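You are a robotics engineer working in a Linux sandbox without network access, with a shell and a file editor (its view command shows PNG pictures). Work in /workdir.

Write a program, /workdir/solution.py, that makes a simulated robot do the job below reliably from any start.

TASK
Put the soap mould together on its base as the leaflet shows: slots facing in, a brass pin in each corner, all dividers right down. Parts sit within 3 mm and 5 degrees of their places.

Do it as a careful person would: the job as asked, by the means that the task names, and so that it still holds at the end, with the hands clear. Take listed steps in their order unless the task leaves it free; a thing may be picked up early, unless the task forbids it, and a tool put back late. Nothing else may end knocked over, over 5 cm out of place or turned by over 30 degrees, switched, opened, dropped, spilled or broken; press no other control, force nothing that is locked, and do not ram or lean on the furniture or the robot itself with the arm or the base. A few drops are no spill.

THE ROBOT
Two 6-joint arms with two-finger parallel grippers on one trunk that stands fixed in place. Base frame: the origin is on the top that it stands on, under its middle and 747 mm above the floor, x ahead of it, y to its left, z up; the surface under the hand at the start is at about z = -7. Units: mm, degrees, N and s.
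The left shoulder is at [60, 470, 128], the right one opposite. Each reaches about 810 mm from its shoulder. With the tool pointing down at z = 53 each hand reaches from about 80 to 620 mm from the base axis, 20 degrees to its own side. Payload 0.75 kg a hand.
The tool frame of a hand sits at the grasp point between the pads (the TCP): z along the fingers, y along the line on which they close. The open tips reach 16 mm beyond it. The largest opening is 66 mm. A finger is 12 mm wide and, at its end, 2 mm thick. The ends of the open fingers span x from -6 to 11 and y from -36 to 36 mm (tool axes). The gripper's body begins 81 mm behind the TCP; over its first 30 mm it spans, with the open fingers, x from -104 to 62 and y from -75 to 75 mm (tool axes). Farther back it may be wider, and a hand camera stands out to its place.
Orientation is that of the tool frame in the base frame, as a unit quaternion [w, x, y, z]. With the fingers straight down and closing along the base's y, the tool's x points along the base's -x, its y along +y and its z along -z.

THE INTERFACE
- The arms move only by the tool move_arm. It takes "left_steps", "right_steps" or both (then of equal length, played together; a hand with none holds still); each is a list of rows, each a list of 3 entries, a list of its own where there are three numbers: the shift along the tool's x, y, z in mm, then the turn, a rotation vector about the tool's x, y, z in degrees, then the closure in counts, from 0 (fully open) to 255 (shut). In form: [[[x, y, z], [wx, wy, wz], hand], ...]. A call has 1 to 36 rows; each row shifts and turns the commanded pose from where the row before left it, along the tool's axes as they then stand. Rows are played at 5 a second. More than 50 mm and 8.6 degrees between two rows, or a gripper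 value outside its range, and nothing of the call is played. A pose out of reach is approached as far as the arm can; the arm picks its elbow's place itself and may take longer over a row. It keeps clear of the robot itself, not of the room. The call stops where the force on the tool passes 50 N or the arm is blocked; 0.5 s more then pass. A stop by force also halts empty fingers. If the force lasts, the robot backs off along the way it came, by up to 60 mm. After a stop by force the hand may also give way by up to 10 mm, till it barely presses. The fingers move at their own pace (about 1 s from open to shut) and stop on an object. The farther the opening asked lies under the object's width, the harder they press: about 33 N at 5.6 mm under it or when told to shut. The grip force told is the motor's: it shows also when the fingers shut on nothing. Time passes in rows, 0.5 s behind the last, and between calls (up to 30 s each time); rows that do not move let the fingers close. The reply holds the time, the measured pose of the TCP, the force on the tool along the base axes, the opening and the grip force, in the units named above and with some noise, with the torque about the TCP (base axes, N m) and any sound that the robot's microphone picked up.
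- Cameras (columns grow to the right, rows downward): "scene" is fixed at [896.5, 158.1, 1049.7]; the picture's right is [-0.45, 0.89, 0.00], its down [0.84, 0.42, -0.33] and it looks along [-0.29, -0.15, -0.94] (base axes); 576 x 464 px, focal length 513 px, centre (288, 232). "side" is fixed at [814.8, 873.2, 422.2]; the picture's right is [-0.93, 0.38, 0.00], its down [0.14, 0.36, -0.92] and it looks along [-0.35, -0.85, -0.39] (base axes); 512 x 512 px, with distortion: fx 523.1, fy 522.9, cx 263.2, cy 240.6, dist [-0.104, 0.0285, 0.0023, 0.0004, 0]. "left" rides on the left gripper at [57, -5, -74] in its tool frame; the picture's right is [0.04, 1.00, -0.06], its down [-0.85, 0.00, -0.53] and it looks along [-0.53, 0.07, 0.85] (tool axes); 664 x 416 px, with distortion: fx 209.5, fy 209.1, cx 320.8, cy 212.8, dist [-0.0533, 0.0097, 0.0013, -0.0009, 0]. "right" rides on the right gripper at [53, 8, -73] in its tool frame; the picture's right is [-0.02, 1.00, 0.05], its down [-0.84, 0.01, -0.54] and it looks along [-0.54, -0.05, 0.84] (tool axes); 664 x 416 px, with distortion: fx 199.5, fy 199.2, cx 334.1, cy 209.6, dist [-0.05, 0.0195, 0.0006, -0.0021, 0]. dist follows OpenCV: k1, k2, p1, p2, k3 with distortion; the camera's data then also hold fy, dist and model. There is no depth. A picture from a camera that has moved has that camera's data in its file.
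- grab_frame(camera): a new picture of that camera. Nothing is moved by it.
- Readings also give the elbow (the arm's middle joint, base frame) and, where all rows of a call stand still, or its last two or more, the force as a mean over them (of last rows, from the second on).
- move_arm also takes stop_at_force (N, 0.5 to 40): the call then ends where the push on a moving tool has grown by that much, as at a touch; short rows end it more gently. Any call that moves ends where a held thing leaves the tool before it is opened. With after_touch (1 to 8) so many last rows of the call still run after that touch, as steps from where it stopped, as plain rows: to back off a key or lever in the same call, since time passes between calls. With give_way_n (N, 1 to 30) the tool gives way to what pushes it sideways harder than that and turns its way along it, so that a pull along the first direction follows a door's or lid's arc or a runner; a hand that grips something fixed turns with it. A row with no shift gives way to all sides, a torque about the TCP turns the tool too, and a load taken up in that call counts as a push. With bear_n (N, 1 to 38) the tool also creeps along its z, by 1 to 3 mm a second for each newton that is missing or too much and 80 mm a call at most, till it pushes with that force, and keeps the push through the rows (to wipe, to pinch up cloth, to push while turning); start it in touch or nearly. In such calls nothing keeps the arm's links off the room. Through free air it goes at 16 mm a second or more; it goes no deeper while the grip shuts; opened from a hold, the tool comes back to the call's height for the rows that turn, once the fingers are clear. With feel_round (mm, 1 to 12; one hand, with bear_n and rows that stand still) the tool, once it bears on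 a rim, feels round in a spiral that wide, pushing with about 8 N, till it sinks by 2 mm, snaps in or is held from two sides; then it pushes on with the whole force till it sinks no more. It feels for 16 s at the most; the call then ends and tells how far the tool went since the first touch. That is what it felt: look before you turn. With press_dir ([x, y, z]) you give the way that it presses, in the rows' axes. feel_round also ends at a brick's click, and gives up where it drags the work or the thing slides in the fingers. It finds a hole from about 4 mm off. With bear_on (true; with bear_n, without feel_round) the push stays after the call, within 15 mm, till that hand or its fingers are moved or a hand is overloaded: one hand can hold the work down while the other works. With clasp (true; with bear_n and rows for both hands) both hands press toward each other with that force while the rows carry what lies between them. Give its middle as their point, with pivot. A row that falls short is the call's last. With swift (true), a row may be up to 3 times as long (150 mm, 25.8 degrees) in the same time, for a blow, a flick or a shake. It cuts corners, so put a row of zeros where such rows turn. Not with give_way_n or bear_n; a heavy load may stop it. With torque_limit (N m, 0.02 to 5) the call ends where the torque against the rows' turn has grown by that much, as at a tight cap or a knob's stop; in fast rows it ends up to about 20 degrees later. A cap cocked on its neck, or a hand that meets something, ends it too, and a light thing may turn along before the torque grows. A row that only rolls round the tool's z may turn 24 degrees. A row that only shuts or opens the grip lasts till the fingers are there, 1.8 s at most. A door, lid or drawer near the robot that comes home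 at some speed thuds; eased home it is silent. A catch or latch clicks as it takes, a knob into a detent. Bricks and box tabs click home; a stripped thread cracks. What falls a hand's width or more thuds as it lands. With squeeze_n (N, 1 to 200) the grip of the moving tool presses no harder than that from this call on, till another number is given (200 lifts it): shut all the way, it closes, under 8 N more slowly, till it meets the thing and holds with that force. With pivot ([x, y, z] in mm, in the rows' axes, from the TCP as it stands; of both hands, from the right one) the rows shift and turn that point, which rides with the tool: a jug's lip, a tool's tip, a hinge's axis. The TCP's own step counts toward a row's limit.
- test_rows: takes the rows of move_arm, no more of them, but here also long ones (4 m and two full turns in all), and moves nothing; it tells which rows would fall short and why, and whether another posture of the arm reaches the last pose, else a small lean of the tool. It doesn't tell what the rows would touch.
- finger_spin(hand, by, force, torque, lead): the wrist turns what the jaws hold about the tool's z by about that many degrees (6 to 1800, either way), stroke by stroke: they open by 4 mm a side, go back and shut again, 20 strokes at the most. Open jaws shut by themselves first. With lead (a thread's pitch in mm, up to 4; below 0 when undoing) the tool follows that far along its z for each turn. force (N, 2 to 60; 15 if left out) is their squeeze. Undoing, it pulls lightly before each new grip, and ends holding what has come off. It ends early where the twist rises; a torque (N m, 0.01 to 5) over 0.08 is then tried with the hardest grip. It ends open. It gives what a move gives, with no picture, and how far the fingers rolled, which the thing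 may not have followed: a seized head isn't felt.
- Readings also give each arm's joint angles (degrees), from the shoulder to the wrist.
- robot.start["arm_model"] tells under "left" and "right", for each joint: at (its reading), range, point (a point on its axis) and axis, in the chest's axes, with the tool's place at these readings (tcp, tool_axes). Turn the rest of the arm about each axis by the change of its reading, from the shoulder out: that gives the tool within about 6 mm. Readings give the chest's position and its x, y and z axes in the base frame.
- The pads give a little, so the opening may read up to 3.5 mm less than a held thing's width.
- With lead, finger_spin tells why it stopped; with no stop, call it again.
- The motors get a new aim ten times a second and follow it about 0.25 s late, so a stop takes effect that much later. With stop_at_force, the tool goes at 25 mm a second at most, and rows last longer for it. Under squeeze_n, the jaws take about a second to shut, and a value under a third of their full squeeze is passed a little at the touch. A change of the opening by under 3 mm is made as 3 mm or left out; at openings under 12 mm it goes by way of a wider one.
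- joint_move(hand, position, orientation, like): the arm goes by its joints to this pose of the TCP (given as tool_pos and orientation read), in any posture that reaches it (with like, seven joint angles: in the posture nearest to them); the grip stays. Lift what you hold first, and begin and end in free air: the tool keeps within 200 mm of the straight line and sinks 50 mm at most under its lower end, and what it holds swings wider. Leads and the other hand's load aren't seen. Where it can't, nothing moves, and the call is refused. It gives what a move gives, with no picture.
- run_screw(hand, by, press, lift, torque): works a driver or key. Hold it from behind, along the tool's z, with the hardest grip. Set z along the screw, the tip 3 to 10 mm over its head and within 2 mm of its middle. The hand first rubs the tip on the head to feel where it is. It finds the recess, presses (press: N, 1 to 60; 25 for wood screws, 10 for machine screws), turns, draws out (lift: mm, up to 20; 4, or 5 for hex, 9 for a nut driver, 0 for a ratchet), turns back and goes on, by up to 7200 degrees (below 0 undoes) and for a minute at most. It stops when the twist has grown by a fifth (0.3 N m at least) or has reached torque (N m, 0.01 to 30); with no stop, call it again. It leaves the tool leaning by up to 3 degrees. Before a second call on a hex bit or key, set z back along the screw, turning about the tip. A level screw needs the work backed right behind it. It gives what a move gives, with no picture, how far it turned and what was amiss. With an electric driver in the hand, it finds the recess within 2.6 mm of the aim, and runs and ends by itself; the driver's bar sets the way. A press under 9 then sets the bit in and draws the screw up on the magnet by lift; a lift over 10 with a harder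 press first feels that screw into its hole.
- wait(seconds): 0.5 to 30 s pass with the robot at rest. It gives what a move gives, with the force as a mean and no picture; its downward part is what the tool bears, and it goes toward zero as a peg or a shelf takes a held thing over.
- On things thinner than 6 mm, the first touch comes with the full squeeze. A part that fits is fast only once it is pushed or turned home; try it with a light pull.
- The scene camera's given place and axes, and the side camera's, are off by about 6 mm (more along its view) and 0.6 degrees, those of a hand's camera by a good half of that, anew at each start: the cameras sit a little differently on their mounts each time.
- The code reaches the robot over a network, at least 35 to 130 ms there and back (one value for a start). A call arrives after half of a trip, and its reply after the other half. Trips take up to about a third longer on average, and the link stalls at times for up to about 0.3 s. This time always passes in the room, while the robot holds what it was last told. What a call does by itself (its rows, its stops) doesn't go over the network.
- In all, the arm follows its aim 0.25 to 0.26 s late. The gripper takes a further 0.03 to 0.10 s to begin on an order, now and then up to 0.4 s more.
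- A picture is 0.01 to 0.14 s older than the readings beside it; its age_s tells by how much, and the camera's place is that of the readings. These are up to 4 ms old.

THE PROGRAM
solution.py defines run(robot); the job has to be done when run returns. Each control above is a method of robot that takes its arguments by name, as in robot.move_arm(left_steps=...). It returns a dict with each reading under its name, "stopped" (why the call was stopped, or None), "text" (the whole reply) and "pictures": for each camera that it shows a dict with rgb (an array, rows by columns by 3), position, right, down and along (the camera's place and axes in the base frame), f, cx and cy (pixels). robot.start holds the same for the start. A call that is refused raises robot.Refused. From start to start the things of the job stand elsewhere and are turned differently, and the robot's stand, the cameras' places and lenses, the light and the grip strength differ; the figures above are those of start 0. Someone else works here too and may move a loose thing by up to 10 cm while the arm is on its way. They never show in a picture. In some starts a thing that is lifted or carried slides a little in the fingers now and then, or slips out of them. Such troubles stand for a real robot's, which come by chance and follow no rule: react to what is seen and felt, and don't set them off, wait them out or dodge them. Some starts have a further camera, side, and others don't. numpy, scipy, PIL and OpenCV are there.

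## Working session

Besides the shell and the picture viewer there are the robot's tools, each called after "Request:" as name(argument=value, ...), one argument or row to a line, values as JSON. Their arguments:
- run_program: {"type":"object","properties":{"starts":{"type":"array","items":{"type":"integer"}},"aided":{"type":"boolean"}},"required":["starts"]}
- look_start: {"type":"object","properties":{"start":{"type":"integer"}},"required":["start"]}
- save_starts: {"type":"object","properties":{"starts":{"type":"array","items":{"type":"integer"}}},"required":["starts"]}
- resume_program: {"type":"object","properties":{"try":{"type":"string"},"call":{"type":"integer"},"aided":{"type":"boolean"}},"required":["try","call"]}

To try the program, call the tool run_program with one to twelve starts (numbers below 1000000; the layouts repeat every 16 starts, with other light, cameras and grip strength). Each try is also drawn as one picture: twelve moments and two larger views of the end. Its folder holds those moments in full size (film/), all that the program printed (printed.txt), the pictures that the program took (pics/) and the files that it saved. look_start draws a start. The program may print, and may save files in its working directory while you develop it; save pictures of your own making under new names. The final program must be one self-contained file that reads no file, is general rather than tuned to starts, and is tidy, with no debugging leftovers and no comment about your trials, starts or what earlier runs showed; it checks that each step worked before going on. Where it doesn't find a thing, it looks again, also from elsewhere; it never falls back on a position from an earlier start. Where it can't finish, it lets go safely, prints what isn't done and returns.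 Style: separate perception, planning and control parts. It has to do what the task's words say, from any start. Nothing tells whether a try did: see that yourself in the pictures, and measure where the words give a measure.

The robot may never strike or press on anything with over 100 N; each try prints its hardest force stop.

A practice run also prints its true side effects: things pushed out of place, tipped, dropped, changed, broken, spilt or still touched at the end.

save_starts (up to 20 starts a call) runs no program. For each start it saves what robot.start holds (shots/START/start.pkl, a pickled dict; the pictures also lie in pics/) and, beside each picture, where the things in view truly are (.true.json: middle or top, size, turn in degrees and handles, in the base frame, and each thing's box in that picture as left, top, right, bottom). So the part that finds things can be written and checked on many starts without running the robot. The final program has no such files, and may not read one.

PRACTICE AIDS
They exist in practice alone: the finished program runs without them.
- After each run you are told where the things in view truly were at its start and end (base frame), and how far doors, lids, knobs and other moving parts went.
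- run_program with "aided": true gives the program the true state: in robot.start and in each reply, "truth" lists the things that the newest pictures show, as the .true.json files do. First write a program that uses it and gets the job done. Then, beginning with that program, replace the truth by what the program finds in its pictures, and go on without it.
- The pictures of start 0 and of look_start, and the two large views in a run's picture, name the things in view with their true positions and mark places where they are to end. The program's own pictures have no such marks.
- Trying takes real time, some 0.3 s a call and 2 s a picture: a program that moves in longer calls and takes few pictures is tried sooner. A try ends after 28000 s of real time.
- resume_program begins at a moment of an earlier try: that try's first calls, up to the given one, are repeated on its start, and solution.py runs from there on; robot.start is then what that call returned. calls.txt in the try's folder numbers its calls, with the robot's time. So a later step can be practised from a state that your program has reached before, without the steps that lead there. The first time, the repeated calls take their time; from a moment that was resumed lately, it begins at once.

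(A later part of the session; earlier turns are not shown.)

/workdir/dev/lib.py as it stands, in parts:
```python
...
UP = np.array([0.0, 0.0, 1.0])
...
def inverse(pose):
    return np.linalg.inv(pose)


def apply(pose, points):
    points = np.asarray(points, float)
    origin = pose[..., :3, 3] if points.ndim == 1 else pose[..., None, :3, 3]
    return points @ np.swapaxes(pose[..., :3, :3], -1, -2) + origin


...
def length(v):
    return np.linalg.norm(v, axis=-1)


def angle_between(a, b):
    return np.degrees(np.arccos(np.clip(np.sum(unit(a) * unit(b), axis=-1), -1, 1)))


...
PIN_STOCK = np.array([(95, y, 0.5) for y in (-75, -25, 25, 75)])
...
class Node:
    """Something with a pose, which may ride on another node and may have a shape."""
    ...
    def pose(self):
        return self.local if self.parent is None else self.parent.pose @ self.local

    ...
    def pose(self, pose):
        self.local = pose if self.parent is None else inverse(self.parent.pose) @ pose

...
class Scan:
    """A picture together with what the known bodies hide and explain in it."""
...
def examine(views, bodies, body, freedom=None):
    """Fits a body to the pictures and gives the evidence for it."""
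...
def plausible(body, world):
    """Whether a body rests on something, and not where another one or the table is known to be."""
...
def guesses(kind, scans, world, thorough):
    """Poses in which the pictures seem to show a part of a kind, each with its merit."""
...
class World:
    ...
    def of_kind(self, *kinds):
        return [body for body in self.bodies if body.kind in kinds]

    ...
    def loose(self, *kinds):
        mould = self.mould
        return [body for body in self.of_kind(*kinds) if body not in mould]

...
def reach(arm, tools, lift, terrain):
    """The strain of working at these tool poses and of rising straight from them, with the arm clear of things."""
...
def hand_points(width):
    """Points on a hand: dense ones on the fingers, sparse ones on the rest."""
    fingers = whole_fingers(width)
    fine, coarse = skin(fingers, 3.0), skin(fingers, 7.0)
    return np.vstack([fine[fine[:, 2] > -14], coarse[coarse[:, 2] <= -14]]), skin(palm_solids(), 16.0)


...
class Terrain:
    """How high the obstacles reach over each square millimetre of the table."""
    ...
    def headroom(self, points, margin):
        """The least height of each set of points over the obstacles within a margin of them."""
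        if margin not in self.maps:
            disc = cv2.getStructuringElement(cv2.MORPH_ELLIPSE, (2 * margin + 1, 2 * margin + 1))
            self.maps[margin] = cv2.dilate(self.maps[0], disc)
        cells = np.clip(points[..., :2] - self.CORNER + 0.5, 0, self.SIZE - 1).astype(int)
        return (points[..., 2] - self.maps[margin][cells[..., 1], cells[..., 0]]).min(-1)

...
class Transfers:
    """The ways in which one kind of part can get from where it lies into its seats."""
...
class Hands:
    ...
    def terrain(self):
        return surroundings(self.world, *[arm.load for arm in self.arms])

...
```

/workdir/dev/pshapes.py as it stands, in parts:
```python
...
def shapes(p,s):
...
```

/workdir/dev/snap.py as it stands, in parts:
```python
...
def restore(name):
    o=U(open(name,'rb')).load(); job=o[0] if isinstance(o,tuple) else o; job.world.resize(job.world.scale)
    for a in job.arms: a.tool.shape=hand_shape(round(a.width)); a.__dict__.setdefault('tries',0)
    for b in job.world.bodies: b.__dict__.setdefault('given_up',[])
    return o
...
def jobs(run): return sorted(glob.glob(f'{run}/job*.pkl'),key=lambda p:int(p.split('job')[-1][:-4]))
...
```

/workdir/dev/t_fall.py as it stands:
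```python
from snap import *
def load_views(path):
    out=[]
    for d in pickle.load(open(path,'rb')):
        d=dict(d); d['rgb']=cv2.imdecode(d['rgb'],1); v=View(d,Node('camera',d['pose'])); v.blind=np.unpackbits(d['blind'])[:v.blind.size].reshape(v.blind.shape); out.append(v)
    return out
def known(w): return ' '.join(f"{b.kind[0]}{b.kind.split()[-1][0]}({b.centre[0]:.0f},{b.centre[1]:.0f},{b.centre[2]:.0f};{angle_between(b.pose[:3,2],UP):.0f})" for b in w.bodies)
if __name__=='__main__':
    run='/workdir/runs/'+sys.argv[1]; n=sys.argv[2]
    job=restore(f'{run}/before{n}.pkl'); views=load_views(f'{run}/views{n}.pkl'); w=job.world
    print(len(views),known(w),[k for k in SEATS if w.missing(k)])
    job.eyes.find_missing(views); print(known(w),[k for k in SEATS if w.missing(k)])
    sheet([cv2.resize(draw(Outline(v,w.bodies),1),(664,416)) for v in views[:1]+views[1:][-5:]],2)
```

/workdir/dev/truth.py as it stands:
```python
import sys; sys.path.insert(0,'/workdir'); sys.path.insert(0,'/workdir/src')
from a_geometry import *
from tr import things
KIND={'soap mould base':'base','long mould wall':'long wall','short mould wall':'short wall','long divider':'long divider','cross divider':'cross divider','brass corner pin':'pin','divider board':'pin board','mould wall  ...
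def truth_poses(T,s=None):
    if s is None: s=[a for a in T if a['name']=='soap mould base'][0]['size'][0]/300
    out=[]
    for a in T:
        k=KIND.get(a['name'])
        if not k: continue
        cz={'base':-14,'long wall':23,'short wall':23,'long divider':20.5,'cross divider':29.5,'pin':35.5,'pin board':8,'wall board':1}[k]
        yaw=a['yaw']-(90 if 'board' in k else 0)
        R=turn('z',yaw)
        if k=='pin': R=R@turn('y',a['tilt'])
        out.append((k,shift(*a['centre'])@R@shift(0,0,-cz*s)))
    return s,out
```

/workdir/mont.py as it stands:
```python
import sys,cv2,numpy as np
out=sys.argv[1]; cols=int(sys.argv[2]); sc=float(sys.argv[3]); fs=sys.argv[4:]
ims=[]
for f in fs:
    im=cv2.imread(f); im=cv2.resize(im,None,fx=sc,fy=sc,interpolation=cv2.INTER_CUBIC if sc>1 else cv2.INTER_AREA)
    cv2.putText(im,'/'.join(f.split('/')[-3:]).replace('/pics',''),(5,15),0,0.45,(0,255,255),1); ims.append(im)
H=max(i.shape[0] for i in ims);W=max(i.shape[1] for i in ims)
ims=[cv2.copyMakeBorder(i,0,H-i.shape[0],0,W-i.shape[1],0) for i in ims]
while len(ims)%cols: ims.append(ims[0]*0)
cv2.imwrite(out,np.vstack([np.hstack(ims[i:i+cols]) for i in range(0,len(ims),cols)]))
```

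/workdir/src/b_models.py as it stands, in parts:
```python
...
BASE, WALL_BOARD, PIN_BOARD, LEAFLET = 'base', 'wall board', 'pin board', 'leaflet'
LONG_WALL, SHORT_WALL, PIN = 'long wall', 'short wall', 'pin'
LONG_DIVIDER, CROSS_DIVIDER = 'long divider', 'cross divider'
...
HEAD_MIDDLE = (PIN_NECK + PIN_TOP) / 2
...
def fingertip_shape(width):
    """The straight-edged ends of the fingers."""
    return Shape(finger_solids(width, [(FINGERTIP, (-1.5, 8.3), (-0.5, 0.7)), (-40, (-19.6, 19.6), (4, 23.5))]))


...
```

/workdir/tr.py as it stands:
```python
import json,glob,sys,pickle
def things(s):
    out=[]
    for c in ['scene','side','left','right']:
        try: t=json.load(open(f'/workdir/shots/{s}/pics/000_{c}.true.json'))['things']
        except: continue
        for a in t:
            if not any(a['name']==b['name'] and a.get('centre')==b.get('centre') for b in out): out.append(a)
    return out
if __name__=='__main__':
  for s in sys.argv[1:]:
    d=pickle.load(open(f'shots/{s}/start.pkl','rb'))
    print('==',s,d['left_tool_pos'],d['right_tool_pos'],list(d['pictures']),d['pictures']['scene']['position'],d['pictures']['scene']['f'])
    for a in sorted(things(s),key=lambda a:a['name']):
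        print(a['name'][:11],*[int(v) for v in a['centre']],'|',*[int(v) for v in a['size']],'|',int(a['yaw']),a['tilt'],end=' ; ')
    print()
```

View /workdir/v/a.png

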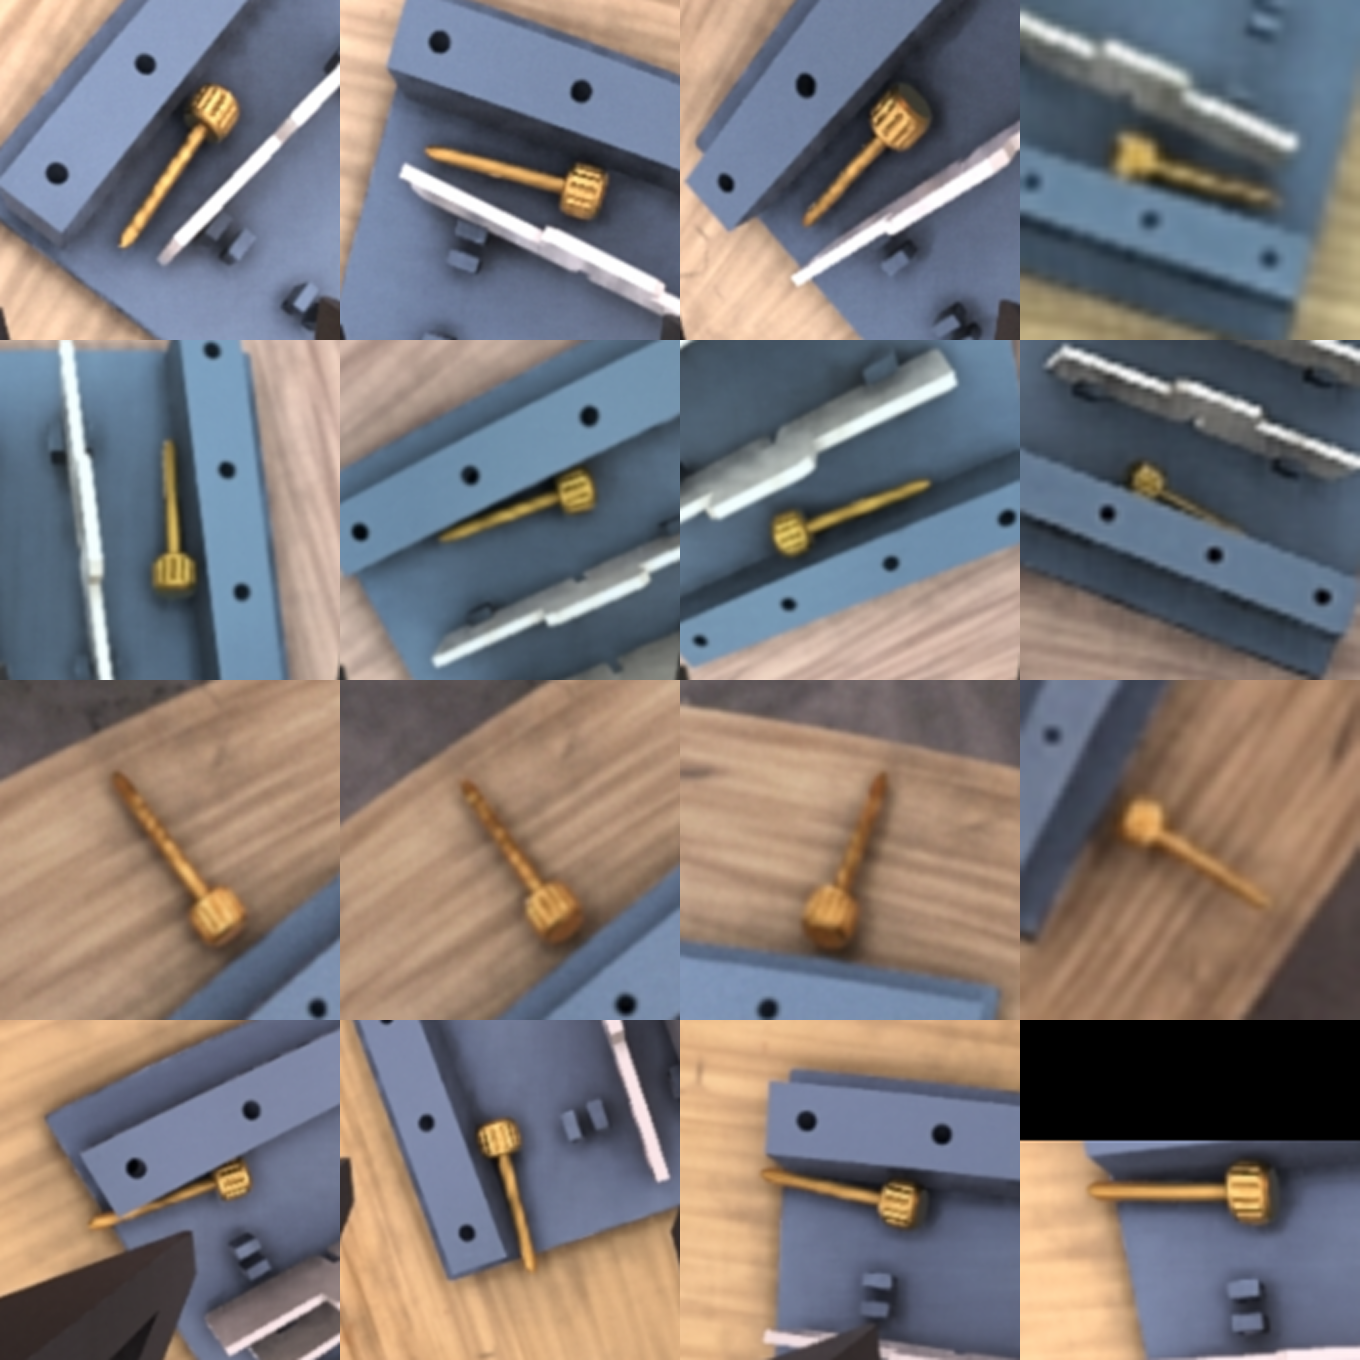

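```bash
cd /workdir/dev && export OMP_NUM_THREADS=1 OPENBLAS_NUM_THREADS=1; sed -n 113,213p ../src/b_models.py; cat > t_p1.py <<'EOF'
from t_fall import *
import time
def load(r,n):
    job=restore(f'/workdir/runs/{r}/job{n}.pkl'); return job
def why(job,pin,bodies,tr):
    w=job.world; terrain=Terrain(w.table,[b for b in bodies if b is not pin]); arm=job.arms[0]
    tools=pin.pose@tr.turns[:,None]@tr.grasps.poses; W=np.broadcast_to(tr.grasps.widths,tools.shape[:2])
    ok=np.isfinite(reach(arm,tools,35,terrain))&(tools[...,2,2]<-.25)
    for wd in np.unique(W):
        T=tools[ok&(W==wd)]
        if not len(T): print('   none in reach'); continue
        f,p=(apply(T,x) for x in hand_points(round(wd+8))); sh=apply(T,fingertip_shape(round(wd+2)).corners)
        a,b,c=-terrain.headroom(f,0),-terrain.headroom(sh,0),terrain.headroom(p,7)
        print(f'   w{wd:.0f} reach {len(T)} fingers {(a<3.5).sum()} shut {(b<.7).sum()} palm {(c>4).sum()} f&s {((a<3.5)&(b<.7)).sum()} all {((a<3.5)&(b<.7)&(c>4)).sum()} minslant {angle_between(T[:,:3,2],-UP).min():.0f}')
if __name__=='__main__':
  for r,n in(('026_start34',468),('026_start41',433),('026_start45',433)):
    job=load(r,n); w=job.world; tr=Transfers(PIN,w,job.arms); pin=w.loose(PIN)[0]; pb=w.of_kind(PIN_BOARD)[0]
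    print(r,w.scale,'tip',apply(inverse(pb.pose)@pin.pose,(0,0,0))/w.scale,'head',apply(inverse(pb.pose)@pin.pose,(0,0,HEAD_MIDDLE*w.scale))/w.scale)
    why(job,pin,w.bodies,tr); why(job,pin,[b for b in w.bodies if b.kind!=CROSS_DIVIDER],tr)
EOF
python t_p1.py; cat > t_p2.py <<'EOF'
from t_fall import *
run='/workdir/runs/026_start59'; n=501
job=restore(f'{run}/before{n}.pkl'); w=job.world
for n in(48,510,530):
    views=load_views(f'{run}/views{n}.pkl'); scans=[Scan(v,w.bodies) for v in views]
    for m,p in guesses(PIN,scans,w,True):
        b=Node(PIN,p,w.shapes[PIN]); c=b.centre; p0=plausible(b,w); a0=angle_between(b.pose[:3,2],UP); s=examine(views,w.bodies,b)
        if length(c-(616,264,16))<50: print(n,f'  m{m:.2f} s{s:.2f}',c,round(a0),p0,b.centre,round(angle_between(b.pose[:3,2],UP)),plausible(b,w))
print(known(w),w.table,w.scale)
EOF
python t_p2.py
```

```text
FULL_OPENING = 66.0
FINGERTIP = 14.5
PAD = np.array([3.4, 0.0, 8.5])
POINTING_DOWN = turn('y', 180)

# Balls (x, y, z, radius) that together cover a hand.
SHOULDERS = np.array([(60, 470, 0.2), (60, -470, 0.2)])
HAND_BALLS = np.array([(3.4, 0, 9, 7), (2, 0, -3, 11), (1, 0, -20, 17), (0, 0, -42, 30), (0, 0, -68, 36),
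                       (0, 52, -93, 28), (0, -52, -93, 28), (0, 0, -105, 42), (54, 0, -84, 25), (-55, 0, -115, 34),
                       (-92, 0, -112, 28), (0, 0, -145, 44), (0, 0, -195, 44)])


def finger_solids(width, sections):
    """Both fingers, from cross-sections: z, the span in x and the span in y beyond the pad."""
    def ring(side, z, x, y):
        return [(x[i], side * (width / 2 + y[j]), z) for i, j in ((0, 0), (1, 0), (1, 1), (0, 1))]
    return [Solid(ring(side, *a), ring(side, *b), BLACK) for side in (1, -1) for a, b in itertools.pairwise(sections)]


@cache
def fingertip_shape(width):
    """The straight-edged ends of the fingers."""
    return Shape(finger_solids(width, [(FINGERTIP, (-1.5, 8.3), (-0.5, 0.7)), (-40, (-19.6, 19.6), (4, 23.5))]))


def whole_fingers(width):
    return finger_solids(width, [(FINGERTIP, (-1.5, 8.3), (0, 1.5)), (-22, (-14, 16), (2, 16.5)),
                                 (-36, (-25, 26), (2, 23)), (-50, (-25, 26), (2, 27)), (-81, (-18, 18), (0, 32))])


def palm_solids():
    """The rail, the camera, the bracket across from it and the wrist."""
    rail = [(-20, -75), (20, -75), (33, -40), (33, 40), (20, 75), (-20, 75), (-33, 40), (-33, -40)]
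    return [prism(rail, 'z', -106, -81, BLACK),
            prism([(30, -81), (44, -66), (66, -66), (74, -86), (60, -102), (30, -106)], 'y', -20, 20, BLACK),
            prism([(-30, -88), (-104, -93), (-116, -118), (-70, -148), (-30, -140)], 'y', -23, 23, BLACK),
            cone(0, 0, (-225, -100), (42, 42), BLACK, 8)]


@cache
def hand_shape(width):
    return Shape(whole_fingers(width) + palm_solids())


def skin(solids, spacing):
    """Points spread over the faces of convex solids."""
    points = []
    for solid in solids:
        lower, upper = np.split(solid.corners, 2)
        hubs = [np.broadcast_to(ring.mean(0), ring.shape) for ring in (lower, upper)]
        for a, b in itertools.pairwise([hubs[0], lower, upper, hubs[1]]):
            for ring in np.linspace(a, b, int(2 * length(b - a).max() / spacing) + 2):
                points += [np.linspace(p, q, int(2 * length(q - p) / spacing) + 2)
                           for p, q in zip(ring, np.roll(ring, 1, 0))]
    points = np.vstack([solid.corners for solid in solids] + points)
    return points[np.unique(np.floor(points / spacing), axis=0, return_index=True)[1]]


class Linkage:
    """The kinematics of one arm."""

    UPPER_ARM, FOREARM, HAND, CRANK = 305.9, 300.0, 199.7, 11.3

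    def __init__(self, shoulder):
        self.shoulder = np.asarray(shoulder, float)

    def frames(self, joints):
        """The frames behind the six joints; the last is the tool's."""
        q = np.moveaxis(joints, -1, 0)
        links = [move(self.shoulder) @ turn('z', q[0]), turn('y', q[1] + self.CRANK),
                 shift(z=self.UPPER_ARM) @ turn('y', q[2] - self.CRANK), shift(z=self.FOREARM) @ turn('z', q[3]),
                 turn('y', q[4]), turn('z', q[5]) @ shift(z=self.HAND)]
        return list(itertools.accumulate(links, np.matmul))

    def tool(self, joints):
        return self.frames(joints)[-1]

    def jacobian(self, joints):
        """The tool's shift and turn for one degree of each joint."""
        frames = np.array(self.frames(joints))
        axes = frames[np.arange(6), :3, [2, 1, 1, 2, 1, 2]]
        return np.hstack([np.radians(np.cross(axes, frames[-1, :3, 3] - frames[:, :3, 3])), axes]).T

    def wrist(self, tool):
        """Where the wrist is, seen from the shoulder."""
        return tool[..., :3, 3] - self.HAND * tool[..., :3, 2] - self.shoulder

    def joints(self, tool):
        """The joint angles for a tool pose; out of reach, the arm comes out straight."""
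        x, y, z = np.moveaxis(self.wrist(tool), -1, 0)
        a, b = self.UPPER_ARM, self.FOREARM
        swing = np.arctan2(y, x)
        bend = np.arccos(np.clip((x * x + y * y + z * z - a * a - b * b) / (2 * a * b), -1, 1))
        lean = np.arctan2(np.hypot(x, y), z) - np.arctan2(b * np.sin(bend), a + b * np.cos(bend))
        cs, ss, cp, sp = (f(angle)[..., None] for angle in (swing, lean + bend) for f in (np.cos, np.sin))
        outward = cs * tool[..., 0, :3] + ss * tool[..., 1, :3]
        across = cs * tool[..., 1, :3] - ss * tool[..., 0, :3]
        under, along = cp * outward - sp * tool[..., 2, :3], sp * outward + cp * tool[..., 2, :3]
        angles = [swing, lean, bend, np.arctan2(across[..., 2], under[..., 2]),
                  np.arccos(np.clip(along[..., 2], -1, 1)), np.arctan2(along[..., 1], -along[..., 0])]
        return np.degrees(np.stack(angles, -1)) + [0, -self.CRANK, self.CRANK, 0, 0, 0]
026_start34 1.0688038025203261 tip [65.2 75.9  3.0] head [68.1 12.5 12.2]
   w6 reach 754 fingers 0 shut 376 palm 398 f&s 0 all 0 minslant 10
   w19 reach 356 fingers 0 shut 204 palm 206 f&s 0 all 0 minslant 16
   w6 reach 836 fingers 328 shut 470 palm 488 f&s 260 all 242 minslant 10
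   w19 reach 392 fingers 46 shut 330 palm 236 f&s 46 all 14 minslant 16
026_start41 0.9581045975464535 tip [79.5 50.3  3.3] head [ 72.5 -12.8  11.9]
   w5 reach 828 fingers 0 shut 98 palm 422 f&s 0 all 0 minslant 8
   w17 reach 474 fingers 0 shut 4 palm 214 f&s 0 all 0 minslant 4
   w5 reach 868 fingers 4 shut 152 palm 534 f&s 4 all 0 minslant 8
   w17 reach 490 fingers 0 shut 4 palm 262 f&s 0 all 0 minslant 4
026_start45 1.0292902874871168 tip [205.0 -34.5 -10.1] head [141.6 -29.0  -1.9]
   none in reach
   w19 reach 268 fingers 0 shut 6 palm 0 f&s 0 all 0 minslant 27
   none in reach
   w19 reach 416 fingers 0 shut 6 palm 40 f&s 0 all 0 minslant 27
48   m1.00 s0.07 [634.3 271.8  47.9] 0 True [636.2 271.7  48.0] 3 True
48   m0.37 s0.00 [626.4 230.4  14.5] 87 True [628.8 231.1  15.2] 88 True
510   m1.00 s0.06 [634.3 271.8  47.9] 0 True [633.8 271.4  47.9] 1 True
530   m1.00 s0.03 [634.3 271.8  47.9] 0 True [633.7 271.5  47.9] 1 True
bb(461,-61,22;0) wb(502,-358,9;0) pb(537,211,22;0) sw(574,-82,56;0) lw(449,-130,56;0) lw(474,8,56;1) sw(349,-40,56;0) cd(485,217,42;0) ld(496,-373,34;1) cd(550,221,43;0) cd(443,222,42;0) cd(527,212,43;0) pp(587,-13,58;0) pp(336,-110,58;0) pp(361,28,58;0) ll(218,-92,135;0) 2.4957924276223284 0.9458138429048877
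```

```bash
cd /workdir/dev && cat pincases.py t_pinreach.py | head -70; grep -n "HEAD_\|class PinShape" ../src/b_models.py | head; grep -n "class PinShape" -A26 ../src/b_models.py; python - <<'EOF'
import json
t=json.load(open('/workdir/shots/41/pics/000_scene.true.json'))['things']
for a in t:
    if 'pin' in a['name']: print(a)
EOF
```

```text
from fitgeo import *
ims=[]
for st in (2,20,36,5,21,7,9,10,27,12,38,29):
    d=pickle.load(open(f'shots/{st}/start.pkl','rb')); P=np.array([a['centre'] for a in things(st) if 'pin' in a['name']]); row=[]
    for c in('scene','side'):
        p=d['pictures'][c]; v=View(p,Node('c',camera_pose(p))); m=(P.min(0)+P.max(0))/2; u=v.project(m[None])[0]; k=280/(260*p['f']/np.linalg.norm(m-v.eye))
        row.append(cv2.warpAffine(p['rgb'][...,::-1],np.array([[k,0,140-k*u[0]],[0,k,120-k*u[1]]]),(280,240),flags=cv2.INTER_CUBIC))
    im=np.hstack(row); cv2.putText(im,str(st),(3,20),0,.7,(0,0,255),2); ims.append(im)
cv2.imwrite('v/a.png',np.vstack([np.hstack(ims[i:i+3]) for i in range(0,12,3)]))
from sv import *
from snap import draw,around,sheet
ims=[]
for st in map(int,sys.argv[1:]):
    w,arms,fv,hv=load(st); w.bodies=[]
    for k,P in pickle.load(open(f'v/parts{st}.pkl','rb')): w.add(k,P)
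    T=Transfers(PIN,w,arms)
    for p in w.of_kind(PIN):
        c=[min(T.pick_costs(a,p,surroundings(w,p,*ig)).min() for a in arms) for ig in ([],w.loose(*SLABS),w.loose(*SLABS,PIN))]
        tot=T.best_pick([p],w.free_seats(PIN),w.loose(*SLABS,PIN)).cost
        B=inverse(w.of_kind(PIN_BOARD)[0].pose)@p.pose
        print(st,'tip',B[:3,3]/w.scale,'head',apply(B,(0,0,HEAD_MIDDLE*w.scale))/w.scale,np.round(c,1),round(tot,1),'dist',round(min(length((a.linkage.shoulder-p.centre)[:2]) for a in arms)))
        if c[0]>4 or tot>9:
            v=best_views(hv,[b for b in w.bodies if b is not p],p,1)[0]; ims.append(around(draw(Outline(v,w.bodies,[p]),3),v.project(p.centre),80,3))
sheet(ims,4,'/workdir/v/b.png')
16:PIN_NECK, PIN_TOP, HEAD_RADIUS = 57.3, 71.0, 9.1
17:HEAD_MIDDLE = (PIN_NECK + PIN_TOP) / 2
80:class PinShape(Shape):
84:        rings = [(0, 1.2), (4, 2.8), (PIN_NECK, 2.8), (PIN_NECK, HEAD_RADIUS), (69.4, HEAD_RADIUS), (PIN_TOP, 7.5)]
80:class PinShape(Shape):
81-    """A pin. Seen from above, only its cap shows, as its sides then mirror what is behind them."""
82-
83-    def __init__(self, scale):
84-        rings = [(0, 1.2), (4, 2.8), (PIN_NECK, 2.8), (PIN_NECK, HEAD_RADIUS), (69.4, HEAD_RADIUS), (PIN_TOP, 7.5)]
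85-        solids = [cone(0, 0, (a, b), (r, s), BRASS) for (a, r), (b, s) in itertools.pairwise(rings) if b > a]
86-        super().__init__(solids, scale)
87-        self.cap = Shape(solids[-1:], scale)
88-
89-    def seen_from(self, eye):
90-        return self.cap if angle_between(eye - self.cap.centre, UP) < 39 else self
91-
92-
93-def make_shapes(scale):
94-    tab = [(-20, 40.5), (20, 40.5), (20, 54.5), (16, 58.5), (-16, 58.5), (-20, 54.5)]
95-    solids = {
96-        BASE: base_solids(),
97-        WALL_BOARD: [box((-135, 135), (-115, 115), (-10.5, 0), BLUE)],
98-        PIN_BOARD: [box((-125, 125), (-95, 95), (-10.5, 0), BLUE), box((82, 108), (-90, 90), (0, 28.5), BLUE)]
99-        + [hole(x, y, 28.5) for x, y, _ in PIN_STOCK]
100-        + [box((x + 3 * k, x + 8 * k), (y - 6, y + 6), (0, 14), BLUE)
101-           for x, y, k in itertools.product((-100, -55, -10, 35), (-47, 47), (1, -1))],
102-        LONG_WALL: wall_solids(112.7, 129, SLOTS, (0, LUG_TOP)),
103-        SHORT_WALL: wall_solids(65.6, 82, [0], (LUG_TOP + 1, WALL_TOP)),
104-        LONG_DIVIDER: [box((-116.2, 116.2), (-2, 2), (0, 19.5), WHITE)]
105-        + comb(116.2, SLOTS, (-2, 2), (19.5, 40.7), 4.3, WHITE),
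106-        CROSS_DIVIDER: [box((k * 2.9, k * 69.4), (-2, 2), (0, 20), WHITE) for k in (1, -1)]
{'name': 'brass corner pin', 'centre': [704.0, 217.0, 1.0], 'size': [17.0, 17.0, 68.0], 'yaw': 160.0, 'tilt': 84, 'foot_top_z': [-14.0, 17.0], 'box': [375, 302, 409, 318]}
{'name': 'brass corner pin', 'centre': [601.0, 244.0, 41.0], 'size': [17.0, 17.0, 68.0], 'yaw': 34.0, 'tilt': 0, 'foot_top_z': [7.0, 75.0], 'box': [411, 251, 422, 261]}
{'name': 'brass corner pin', 'centre': [592.0, 286.0, 13.0], 'size': [17.0, 17.0, 68.0], 'yaw': 160.0, 'tilt': 84, 'foot_top_z': [-1.0, 27.0], 'box': [415, 246, 445, 264]}
{'name': 'brass corner pin', 'centre': [624.0, 337.0, 41.0], 'size': [17.0, 17.0, 68.0], 'yaw': 75.0, 'tilt': 2, 'foot_top_z': [7.0, 75.0], 'box': [456, 268, 470, 278]}
```

```bash
cd /workdir/dev && cat > t_p3.py <<'EOF'
from snap import *
from truth import things
sts=sorted(int(s) for s in os.listdir('/workdir/shots')); B={}
for st in sts:
    for a in things(st):
        if a['name']=='divider board': B[st%16]=a
for run in glob.glob('/workdir/runs/02[356]_start*'):
    st=int(run.split('start')[1]); w=restore(jobs(run)[0]).world; B[st%16]=(w.of_kind(PIN_BOARD)[0].pose,w.scale,w.table)
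rows=[]
for st in sts:
    if not isinstance(B.get(st%16),tuple): continue
    P,s,_=B[st%16]; T=things(st); zb=[a for a in T if a['name']=='soap mould base'][0]; tb=zb['centre'][2]-zb['size'][2]/2
    for a in T:
        if 'pin' in a['name']:
            c=apply(inverse(P),a['centre'])/s; z=(a['centre'][2]-tb)/s
            if a['tilt']<5 and abs(c[0]-95)<9 and min(abs(c[1]-np.array(PIN_STOCK)[:,1]))<9: continue
            rows.append((round(c[0]),round(c[1]),round(z),a['tilt'],st,round(length(np.array(a['centre'][:2])-(60,470)))))
print(len([s for s in sts if isinstance(B.get(s%16),tuple)]),len(rows))
print(' '.join(f'({x},{y},z{z},t{t},#{st},d{d})' for x,y,z,t,st,d in sorted(rows)))
EOF
python t_p3.py
```

```text
53 102
(9,-113,z6,t84,#13,d604) (11,-114,z11,t96,#45,d606) (14,-107,z12,t96,#29,d604) (39,85,z17,t80,#37,d478) (41,97,z15,t74,#5,d480) (42,62,z18,t84,#11,d562) (45,26,z41,t38,#10,d606) (45,26,z41,t38,#42,d606) (45,30,z41,t39,#26,d605) (45,93,z16,t77,#53,d484) (50,82,z18,t107,#36,d502) (51,97,z13,t71,#38,d560) (53,85,z17,t105,#20,d504) (55,31,z19,t84,#53,d498) (56,-91,z15,t77,#34,d619) (56,104,z13,t97,#52,d504) (57,-89,z15,t77,#2,d620) (57,-89,z15,t77,#18,d620) (57,-89,z15,t77,#50,d620) (60,98,z13,t98,#4,d509) (64,96,z15,t101,#18,d591) (65,95,z15,t102,#2,d591) (65,98,z15,t101,#50,d591) (66,-98,z15,t75,#21,d541) (66,-93,z17,t79,#5,d540) (67,96,z15,t101,#34,d594) (68,130,z6,t84,#32,d456) (69,-95,z17,t78,#37,d543) (69,83,z34,t54,#27,d582) (69,128,z7,t84,#22,d576) (70,19,z19,t84,#37,d515) (70,20,z19,t84,#21,d515) (70,48,z18,t84,#7,d431) (70,48,z18,t84,#23,d431) (70,48,z18,t84,#39,d431) (70,48,z18,t84,#55,d431) (70,106,z6,t84,#16,d462) (71,89,z29,t38,#21,d510) (72,27,z19,t84,#5,d515) (73,-92,z17,t80,#53,d546) (73,42,z18,t83,#34,d603) (74,35,z18,t83,#2,d605) (74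,35,z18,t83,#18,d605) (74,35,z18,t83,#50,d605) (74,171,z7,t84,#54,d583) (75,21,z18,t84,#9,d557) (76,11,z18,t84,#25,d559) (80,129,z7,t84,#44,d484) (80,137,z7,t84,#28,d485) (81,18,z18,t84,#41,d563) (81,133,z5,t84,#17,d484) (83,141,z6,t84,#0,d470) (86,94,z19,t86,#39,d434) (86,94,z20,t87,#7,d434) (86,94,z20,t87,#55,d434) (86,94,z20,t88,#23,d434) (94,125,z5,t84,#1,d498) (94,127,z5,t84,#33,d498) (99,121,z5,t84,#49,d503) (106,-103,z29,t38,#55,d532) (107,107,z6,t84,#48,d501) (110,-31,z47,t8,#29,d652) (110,-31,z47,t8,#45,d652) (114,-108,z13,t98,#27,d684) (116,-105,z14,t98,#43,d685) (116,92,z19,t107,#12,d522) (119,-70,z19,t83,#12,d559) (119,-70,z19,t83,#28,d559) (119,-70,z19,t83,#44,d559) (123,-83,z29,t38,#20,d631) (126,-107,z6,t84,#11,d693) (128,-102,z7,t84,#54,d681) (128,-88,z29,t39,#52,d638) (131,-102,z7,t84,#38,d684) (132,-88,z6,t84,#23,d546) (133,-76,z6,t84,#32,d592) (136,-108,z7,t84,#22,d691) (136,-96,z6,t84,#7,d553) (136,-58,z6,t83,#31,d526) (136,-57,z6,t83,#15,d525) (137,-132,z6,t84,#39,d574) (137,-58,z6,t84,#47,d528) (142,-75,z13,t96,#0,d599) (143,-127,z6,t84,#24,d517) (148,-201,z6,t84,#40,d554) (153,-61,z6,t84,#16,d604) (156,-86,z6,t84,#3,d558) (156,-85,z6,t84,#19,d558) (156,-51,z11,t94,#48,d602) (159,-48,z5,t84,#33,d603) (159,-47,z5,t84,#49,d602) (170,-56,z5,t84,#17,d615) (173,-206,z6,t84,#8,d576) (176,-120,z6,t84,#36,d697) (179,-86,z6,t84,#51,d578) (180,-91,z6,t84,#35,d580) (180,114,z6,t84,#43,d680) (181,-12,z5,t84,#25,d661) (192,-72,z5,t84,#1,d641) (194,-84,z5,t81,#4,d699) (212,-29,z6,t84,#9,d692) (212,-20,z5,t84,#41,d692)
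```

```bash
cd /workdir && cat src/h_control.py; grep -v ' \. aim' runs/026_start45/log.txt | sed -n '/PICK left pin/,/DELIVER\|TAKE_STOCK/p' | cut -c1-150
```

```text
# ======================================================================================================
# Control
# ======================================================================================================


class Arm:
    """One arm, steered joint by joint so that the joints' sag and friction can be made up for."""

    FRICTION = np.array([0.15, 0.51, 0.18, 0.14, 0.17, 0.2])
    ENDS = np.array([(-173, -101, 21, -174, 0, -174), (173, 69, 175, 174, 125, 174)])
    STIFFNESS = np.array([2.0, 2.6, 4.5, 1.0, 2.4, 1.0]) * 1000

    def __init__(self, robot, side):
        self.robot, self.side = robot, side
        self.outward = 1 if side == 'left' else -1
        self.linkage = Linkage(robot.start['chest position'] + SHOULDERS[int(side == 'right')])
        self.root = Node('correction by sight', np.eye(4))
        self.tool = Node('hand', np.eye(4), parent=self.root)
        self.offsets, self.opening = np.zeros(6), FULL_OPENING
        self.load = self.grasp = None
        self.read(robot.start)
        self.given_mount = self.mount = inverse(self.tool.pose) @ camera_pose(robot.start['pictures'][side])
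        self.drift, self.way = np.zeros(6), np.zeros(6)
        self.command = self.aim(self.reading, 0)
        self.long_moves = self.tries = 0

    @property
    def joints(self):
        return self.reading + self.offsets

    def aim(self, reading, way):
        """The command under which the joints, turning this way, come to rest at a reading."""
        frames = self.linkage.frames(reading)
        upper, fore, hand = np.diff([frames[k][:3, 3] @ frames[0][:3, 0] for k in (0, 2, 3, 5)]) / 1000
        lever = np.cross(frames[5][:3, 3] - frames[3][:3, 3], -UP) / 1000
        sag = np.array([0, 3.8 * upper + 2.8 * fore + 0.3 * hand, 1.5 * fore + 0.9 * hand,
                        1.8 * lever @ frames[3][:3, 2], 0.65 * lever @ frames[4][:3, 1], 0])
        return reading + self.drift - sag + way * (self.FRICTION + 0.4 * np.abs(sag))

    def read(self, reply):
        rotation = Rotation.from_quat(np.roll(reply[f'{self.side}_orientation'], -1)).as_matrix()
        pose = frame(rotation, reply[f'{self.side}_tool_pos'])
        told = np.delete(reply[f'{self.side}_joint angles'], 2) * np.where([1, 0, 0, 1, 0, 1], -self.outward, 1)
        rough = self.linkage.tool(told)
        miss = np.r_[pose[:3, 3] - rough[:3, 3], to_twist(pose @ inverse(rough))[3:]]
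        system = np.vstack([self.linkage.jacobian(told), 1.5 * np.eye(6)])
        self.reading = told + np.linalg.lstsq(system, np.r_[miss, np.zeros(6)], rcond=None)[0]
        self.width = reply[f'{self.side}_width']
        self.tool.local, self.tool.shape = self.linkage.tool(self.joints), hand_shape(round(self.width))

    def calibrate(self, offsets, mount):
        self.offsets, self.mount = offsets, mount
        self.tool.local = self.linkage.tool(self.joints)

    def posture(self, poses):
        return self.linkage.joints(inverse(self.root.pose) @ poses)

    def leeway(self, joints):
        """How far the joint that is nearest to its end can still turn."""
        return np.minimum(joints - self.offsets - self.ENDS[0], self.ENDS[1] - joints + self.offsets).min(-1)

    def play(self, commands, **options):
        """Sends joint commands as rows of tool steps."""
        closure = round(255 * (1 - self.opening / FULL_OPENING))
        rows = []
        for start, end in itertools.pairwise([self.command, *commands]):
            for count in itertools.count(2):
                poses = self.linkage.tool(np.linspace(start, end, count))
                steps = to_twist(inverse(poses[:-1]) @ poses[1:])
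                if length(steps[:, :3]).max() < 49 and length(steps[:, 3:]).max() < 8.4:
                    break
            rows += [[step[:3], step[3:], closure] for step in steps.tolist()]
        self.command = commands[-1]
        for first in range(0, len(rows), 36):
            try:
                reply = self.robot.move_arm(**{f'{self.side}_steps': rows[first:first + 36]}, **options)
                self.read(reply)
                stopped = reply['stopped']
            except self.robot.Refused as refusal:
                stopped = refusal
            if stopped:
                self.command, self.long_moves = self.aim(self.reading, 0), 0
                raise Trouble(f'the {self.side} arm stopped: {stopped}')

    def follow(self, path, learning=0.35):
        """Runs along joint angles, one set a row, and learns from where the joints end up."""
        commands, driven, reached = [self.command], np.zeros(6, bool), self.reading
        for target in np.asarray(path) - self.offsets:
            going = np.abs(target - reached) > 0.02
            way = np.where(going, np.sign(target - reached), self.way)
            if len(commands) == 1 and (way != self.way).any():
                commands.append(np.where(way != self.way, self.aim(reached, 0.7 * way), self.command))
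            self.way, driven, reached = way, driven | going, np.where(going, target, reached)
            commands.append(np.where(going, self.aim(target, way), commands[-1]))
        self.play(commands[1:])
        self.drift = self.drift + learning * driven * (self.command - self.aim(self.reading, self.way))

    def surprise(self):
        """How far the command is from the one that the readings call for, and the worst of that in the main joints."""
        excess = self.command + self.drift - self.aim(self.reading, self.way)
        return excess, np.abs(excess[[0, 1, 2, 4]]).max()

    def travel(self, corners):
        """A long move through joint postures. The drift of the command is reckoned out afterwards."""
        path, self.root.pose = [], np.eye(4)
        for start, end in itertools.pairwise([self.joints, *corners]):
            step = to_twist(inverse(self.linkage.tool(start)) @ self.linkage.tool(end))
            rows = max(length(step[:3]) / 32, length(step[3:]) / 6.5, np.abs(end - start).max() / 7.5)
            path += list(np.linspace(start, end, int(rows + 1.95))[1:])
        if path:
            before = path[-2] if len(path) > 1 else self.joints
            self.follow(path[:-1] + [before + share * (path[-1] - before) for share in (0.6, 0.9, 1)], 0)
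        if len(path) > 3:
            if self.surprise()[1] > 0.6:
                self.follow(path[-1] - np.outer([0.6, 0.3, 0.1, 0, 0], self.way), 0)
            excess, worst = self.surprise()
            self.long_moves = 1 if worst > 0.9 else self.long_moves + 1
            self.command = self.command - excess / min(self.long_moves, 8)
            self.drift = 0.4 * self.surprise()[0]

    def slide(self, pose, pace=10.0, free=True):
        """A straight move of so many mm a row, ending gently."""
        step = to_twist(inverse(self.tool.pose) @ pose)
        rows = int(max(length(step[:3]), 3 * length(step[3:])) / pace) + 1
        shares = np.r_[np.arange(1, rows), rows - 0.25, rows] / rows
        path = self.posture(between(self.tool.pose, pose, shares))
        if np.abs(np.diff([self.joints, *path], axis=0)).max() > 25 or self.leeway(path[-1]) < 0:
            raise Trouble(f'the {self.side} arm cannot go straight there')
        self.follow(path, 0.35 * free)

    def rise(self, height):
        """Goes straight up, as far as the arm's reach allows."""
        poses = shift(z=np.arange(height, 0, -5)) @ self.tool.pose
        path = self.posture(poses)
        fine = (np.abs(path - self.joints).max(1) < 50) & (self.leeway(path) > 0.1)
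        if fine.any():
            self.slide(poses[fine][0], 8, False)

    def haul(self, poses):
        """Pulls something heavy along a path, making up for the lag that it causes."""
        drift, path = self.drift, self.posture(poses)
        self.follow(np.vstack([np.linspace(a, b, 4)[1:] for a, b in itertools.pairwise([self.joints, *path])]), 0.7)
        if 3 < self.miss(poses[-1]) < 30:
            self.follow(path[[-1, -1]], 0)
        self.drift = drift
        self.relax()

    def miss(self, pose):
        step = to_twist(inverse(self.tool.pose) @ pose)
        return max(length(step[:3]), 2 * length(step[3:]))

    def settle(self, pose, tolerance=0.9):
        """Goes to a pose in free air and corrects until it is there."""
        for _ in range(4):
            if self.miss(pose) < tolerance:
                break
            self.slide(pose)

    def press(self, forces):
        """Bears on what the tool touches with one force after the other, a row each. The last one stays."""
        torques = np.degrees(np.asarray(forces, float) @ self.linkage.jacobian(self.joints)[:3])
        self.play([self.aim(self.reading, np.clip(8 * twist, -1, 1)) + twist for twist in torques / self.STIFFNESS])

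    def relax(self):
        self.way = np.zeros(6)
        self.play([self.aim(self.reading, 0)])

    def grip(self, opening, squeeze=200):
        rows = 2 + int(abs(opening - self.width) / 13)
        self.opening = opening
        self.play([self.command] * rows, squeeze_n=squeeze)

    def holds(self, width):
        return max(width - 3.5, 0.3 * width) < self.width < width + 3

    def take(self, part, grasp):
        """Shuts the fingers on a part, which centres it between the pads."""
        self.grip(0)
        if not self.holds(grasp.widths):
            self.grip(opening_for(max(grasp.widths, self.width), 8))
            raise Trouble(f'the {part.kind} is not between the fingers')
        part.ride_on(self.tool)
        part.local = from_twist(to_twist(part.local @ grasp.poses) * (1, 0, 1, 0, 1, 0)) @ inverse(grasp.poses)
        self.load, self.grasp, self.tries = part, grasp, 0

    def check_load(self):
        if not self.holds(self.grasp.widths):
            raise Trouble(f'the {self.load.kind} has slipped out')

    def let_go(self, slack=8):
        if self.load is not None and self.load.parent is self.tool:
            self.load.ride_on(None)
        self.load = self.grasp = None
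        self.grip(opening_for(self.width + 1, slack))
 266   550   PICK left pin@[634.5 300.2 46.3] g(pad[0.0 0.0 66.0] z[-0.2 0.0 -1.0] x[-1.0 0.0 0.2] w18.7)
 270   566    o044 ev 0.90 0.68 d [-0.0 -0.0 -0.2 -0.2 0.3 0.0] r 0
 274   570    o045 ev 0.92 0.70 d [-0.1 -0.0 -0.2 -0.0 0.0 -0.0] r 1
 278   575    TAKE pin@[634.3 300.2 46.0] g(pad[0.0 0.0 66.0] z[-0.2 0.0 -1.0] x[-1.0 0.0 0.2] w18.7)
 279   576      width 17.00 inhand [0.3 0.0 -0.9 0.0 -0.1 0.0]
 281   579    o046 ev 0.68 0.75 d [-0.1 0.0 0.7 0.1 1.0 0.0] r 0
 281   579 DELIVER left
 312   625   PICK left pin@[545.3 106.6 9.1] g(pad[0.5 0.0 28.7] z[-1.0 0.0 0.3] x[-0.3 -0.0 -1.0] w5.8)
 314   634    o052 ev 0.84 0.56 d [1.0 -0.2 -0.0 -0.0 -0.0 0.3] r 1
 318   638    o053 ev 0.81 0.51 d [0.2 -0.1 -0.0 0.1 0.1 -0.1] r 1
 323   645    TAKE pin@[546.5 106.3 9.0] g(pad[0.5 0.0 28.7] z[-1.0 0.0 0.3] x[-0.3 -0.0 -1.0] w5.8)
 324   646      width 4.80 inhand [0.6 -0.0 -3.2 0.0 0.4 -0.0]
 326   649    o054 ev 0.93 0.91 d [-1.2 -0.0 1.0 0.0 -0.2 -0.0] r 1
 326   649 DELIVER left
 368   721   PICK left pin@[632.9 249.2 46.5] g(pad[0.0 0.0 66.0] z[-0.9 0.0 -0.5] x[-0.5 0.0 0.9] w18.7)
 371   732    o063 ev 0.96 0.69 d [0.0 0.0 -0.0 -0.4 0.4 0.0] r 1
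 373   734    o064 ev 0.82 0.65 d [0.0 -0.0 -0.2 -0.1 -0.4 -0.0] r 1
 377   739    TAKE pin@[632.6 249.2 46.2] g(pad[0.0 0.0 66.0] z[-0.9 0.0 -0.5] x[-0.5 0.0 0.9] w18.7)
 378   741      width 17.20 inhand [0.3 0.0 -0.7 0.0 -0.3 0.0]
 380   744    o065 ev 0.47 0.58 d [-0.1 0.0 -0.1 0.0 0.1 0.0] r 1
 380   744 DELIVER left
 419   802   PICK left pin@[648.9 188.0 46.7] g(pad[0.0 0.0 66.0] z[0.9 0.0 -0.5] x[-0.5 0.0 -0.9] w18.7)
 422   815    o074 ev 0.03 0.59 d [-0.0 -0.2 0.0 4.6 -0.0 -0.0] r 2
 422   815    TROUBLE the pin is not seen where it should be
 424   820 TAKE_STOCK
```

```bash
cd /workdir && python mont.py v/a.png 3 0.4 runs/026_start45/o0{44,46,52,54,63,65}.jpg
```

```text
(no output)
```

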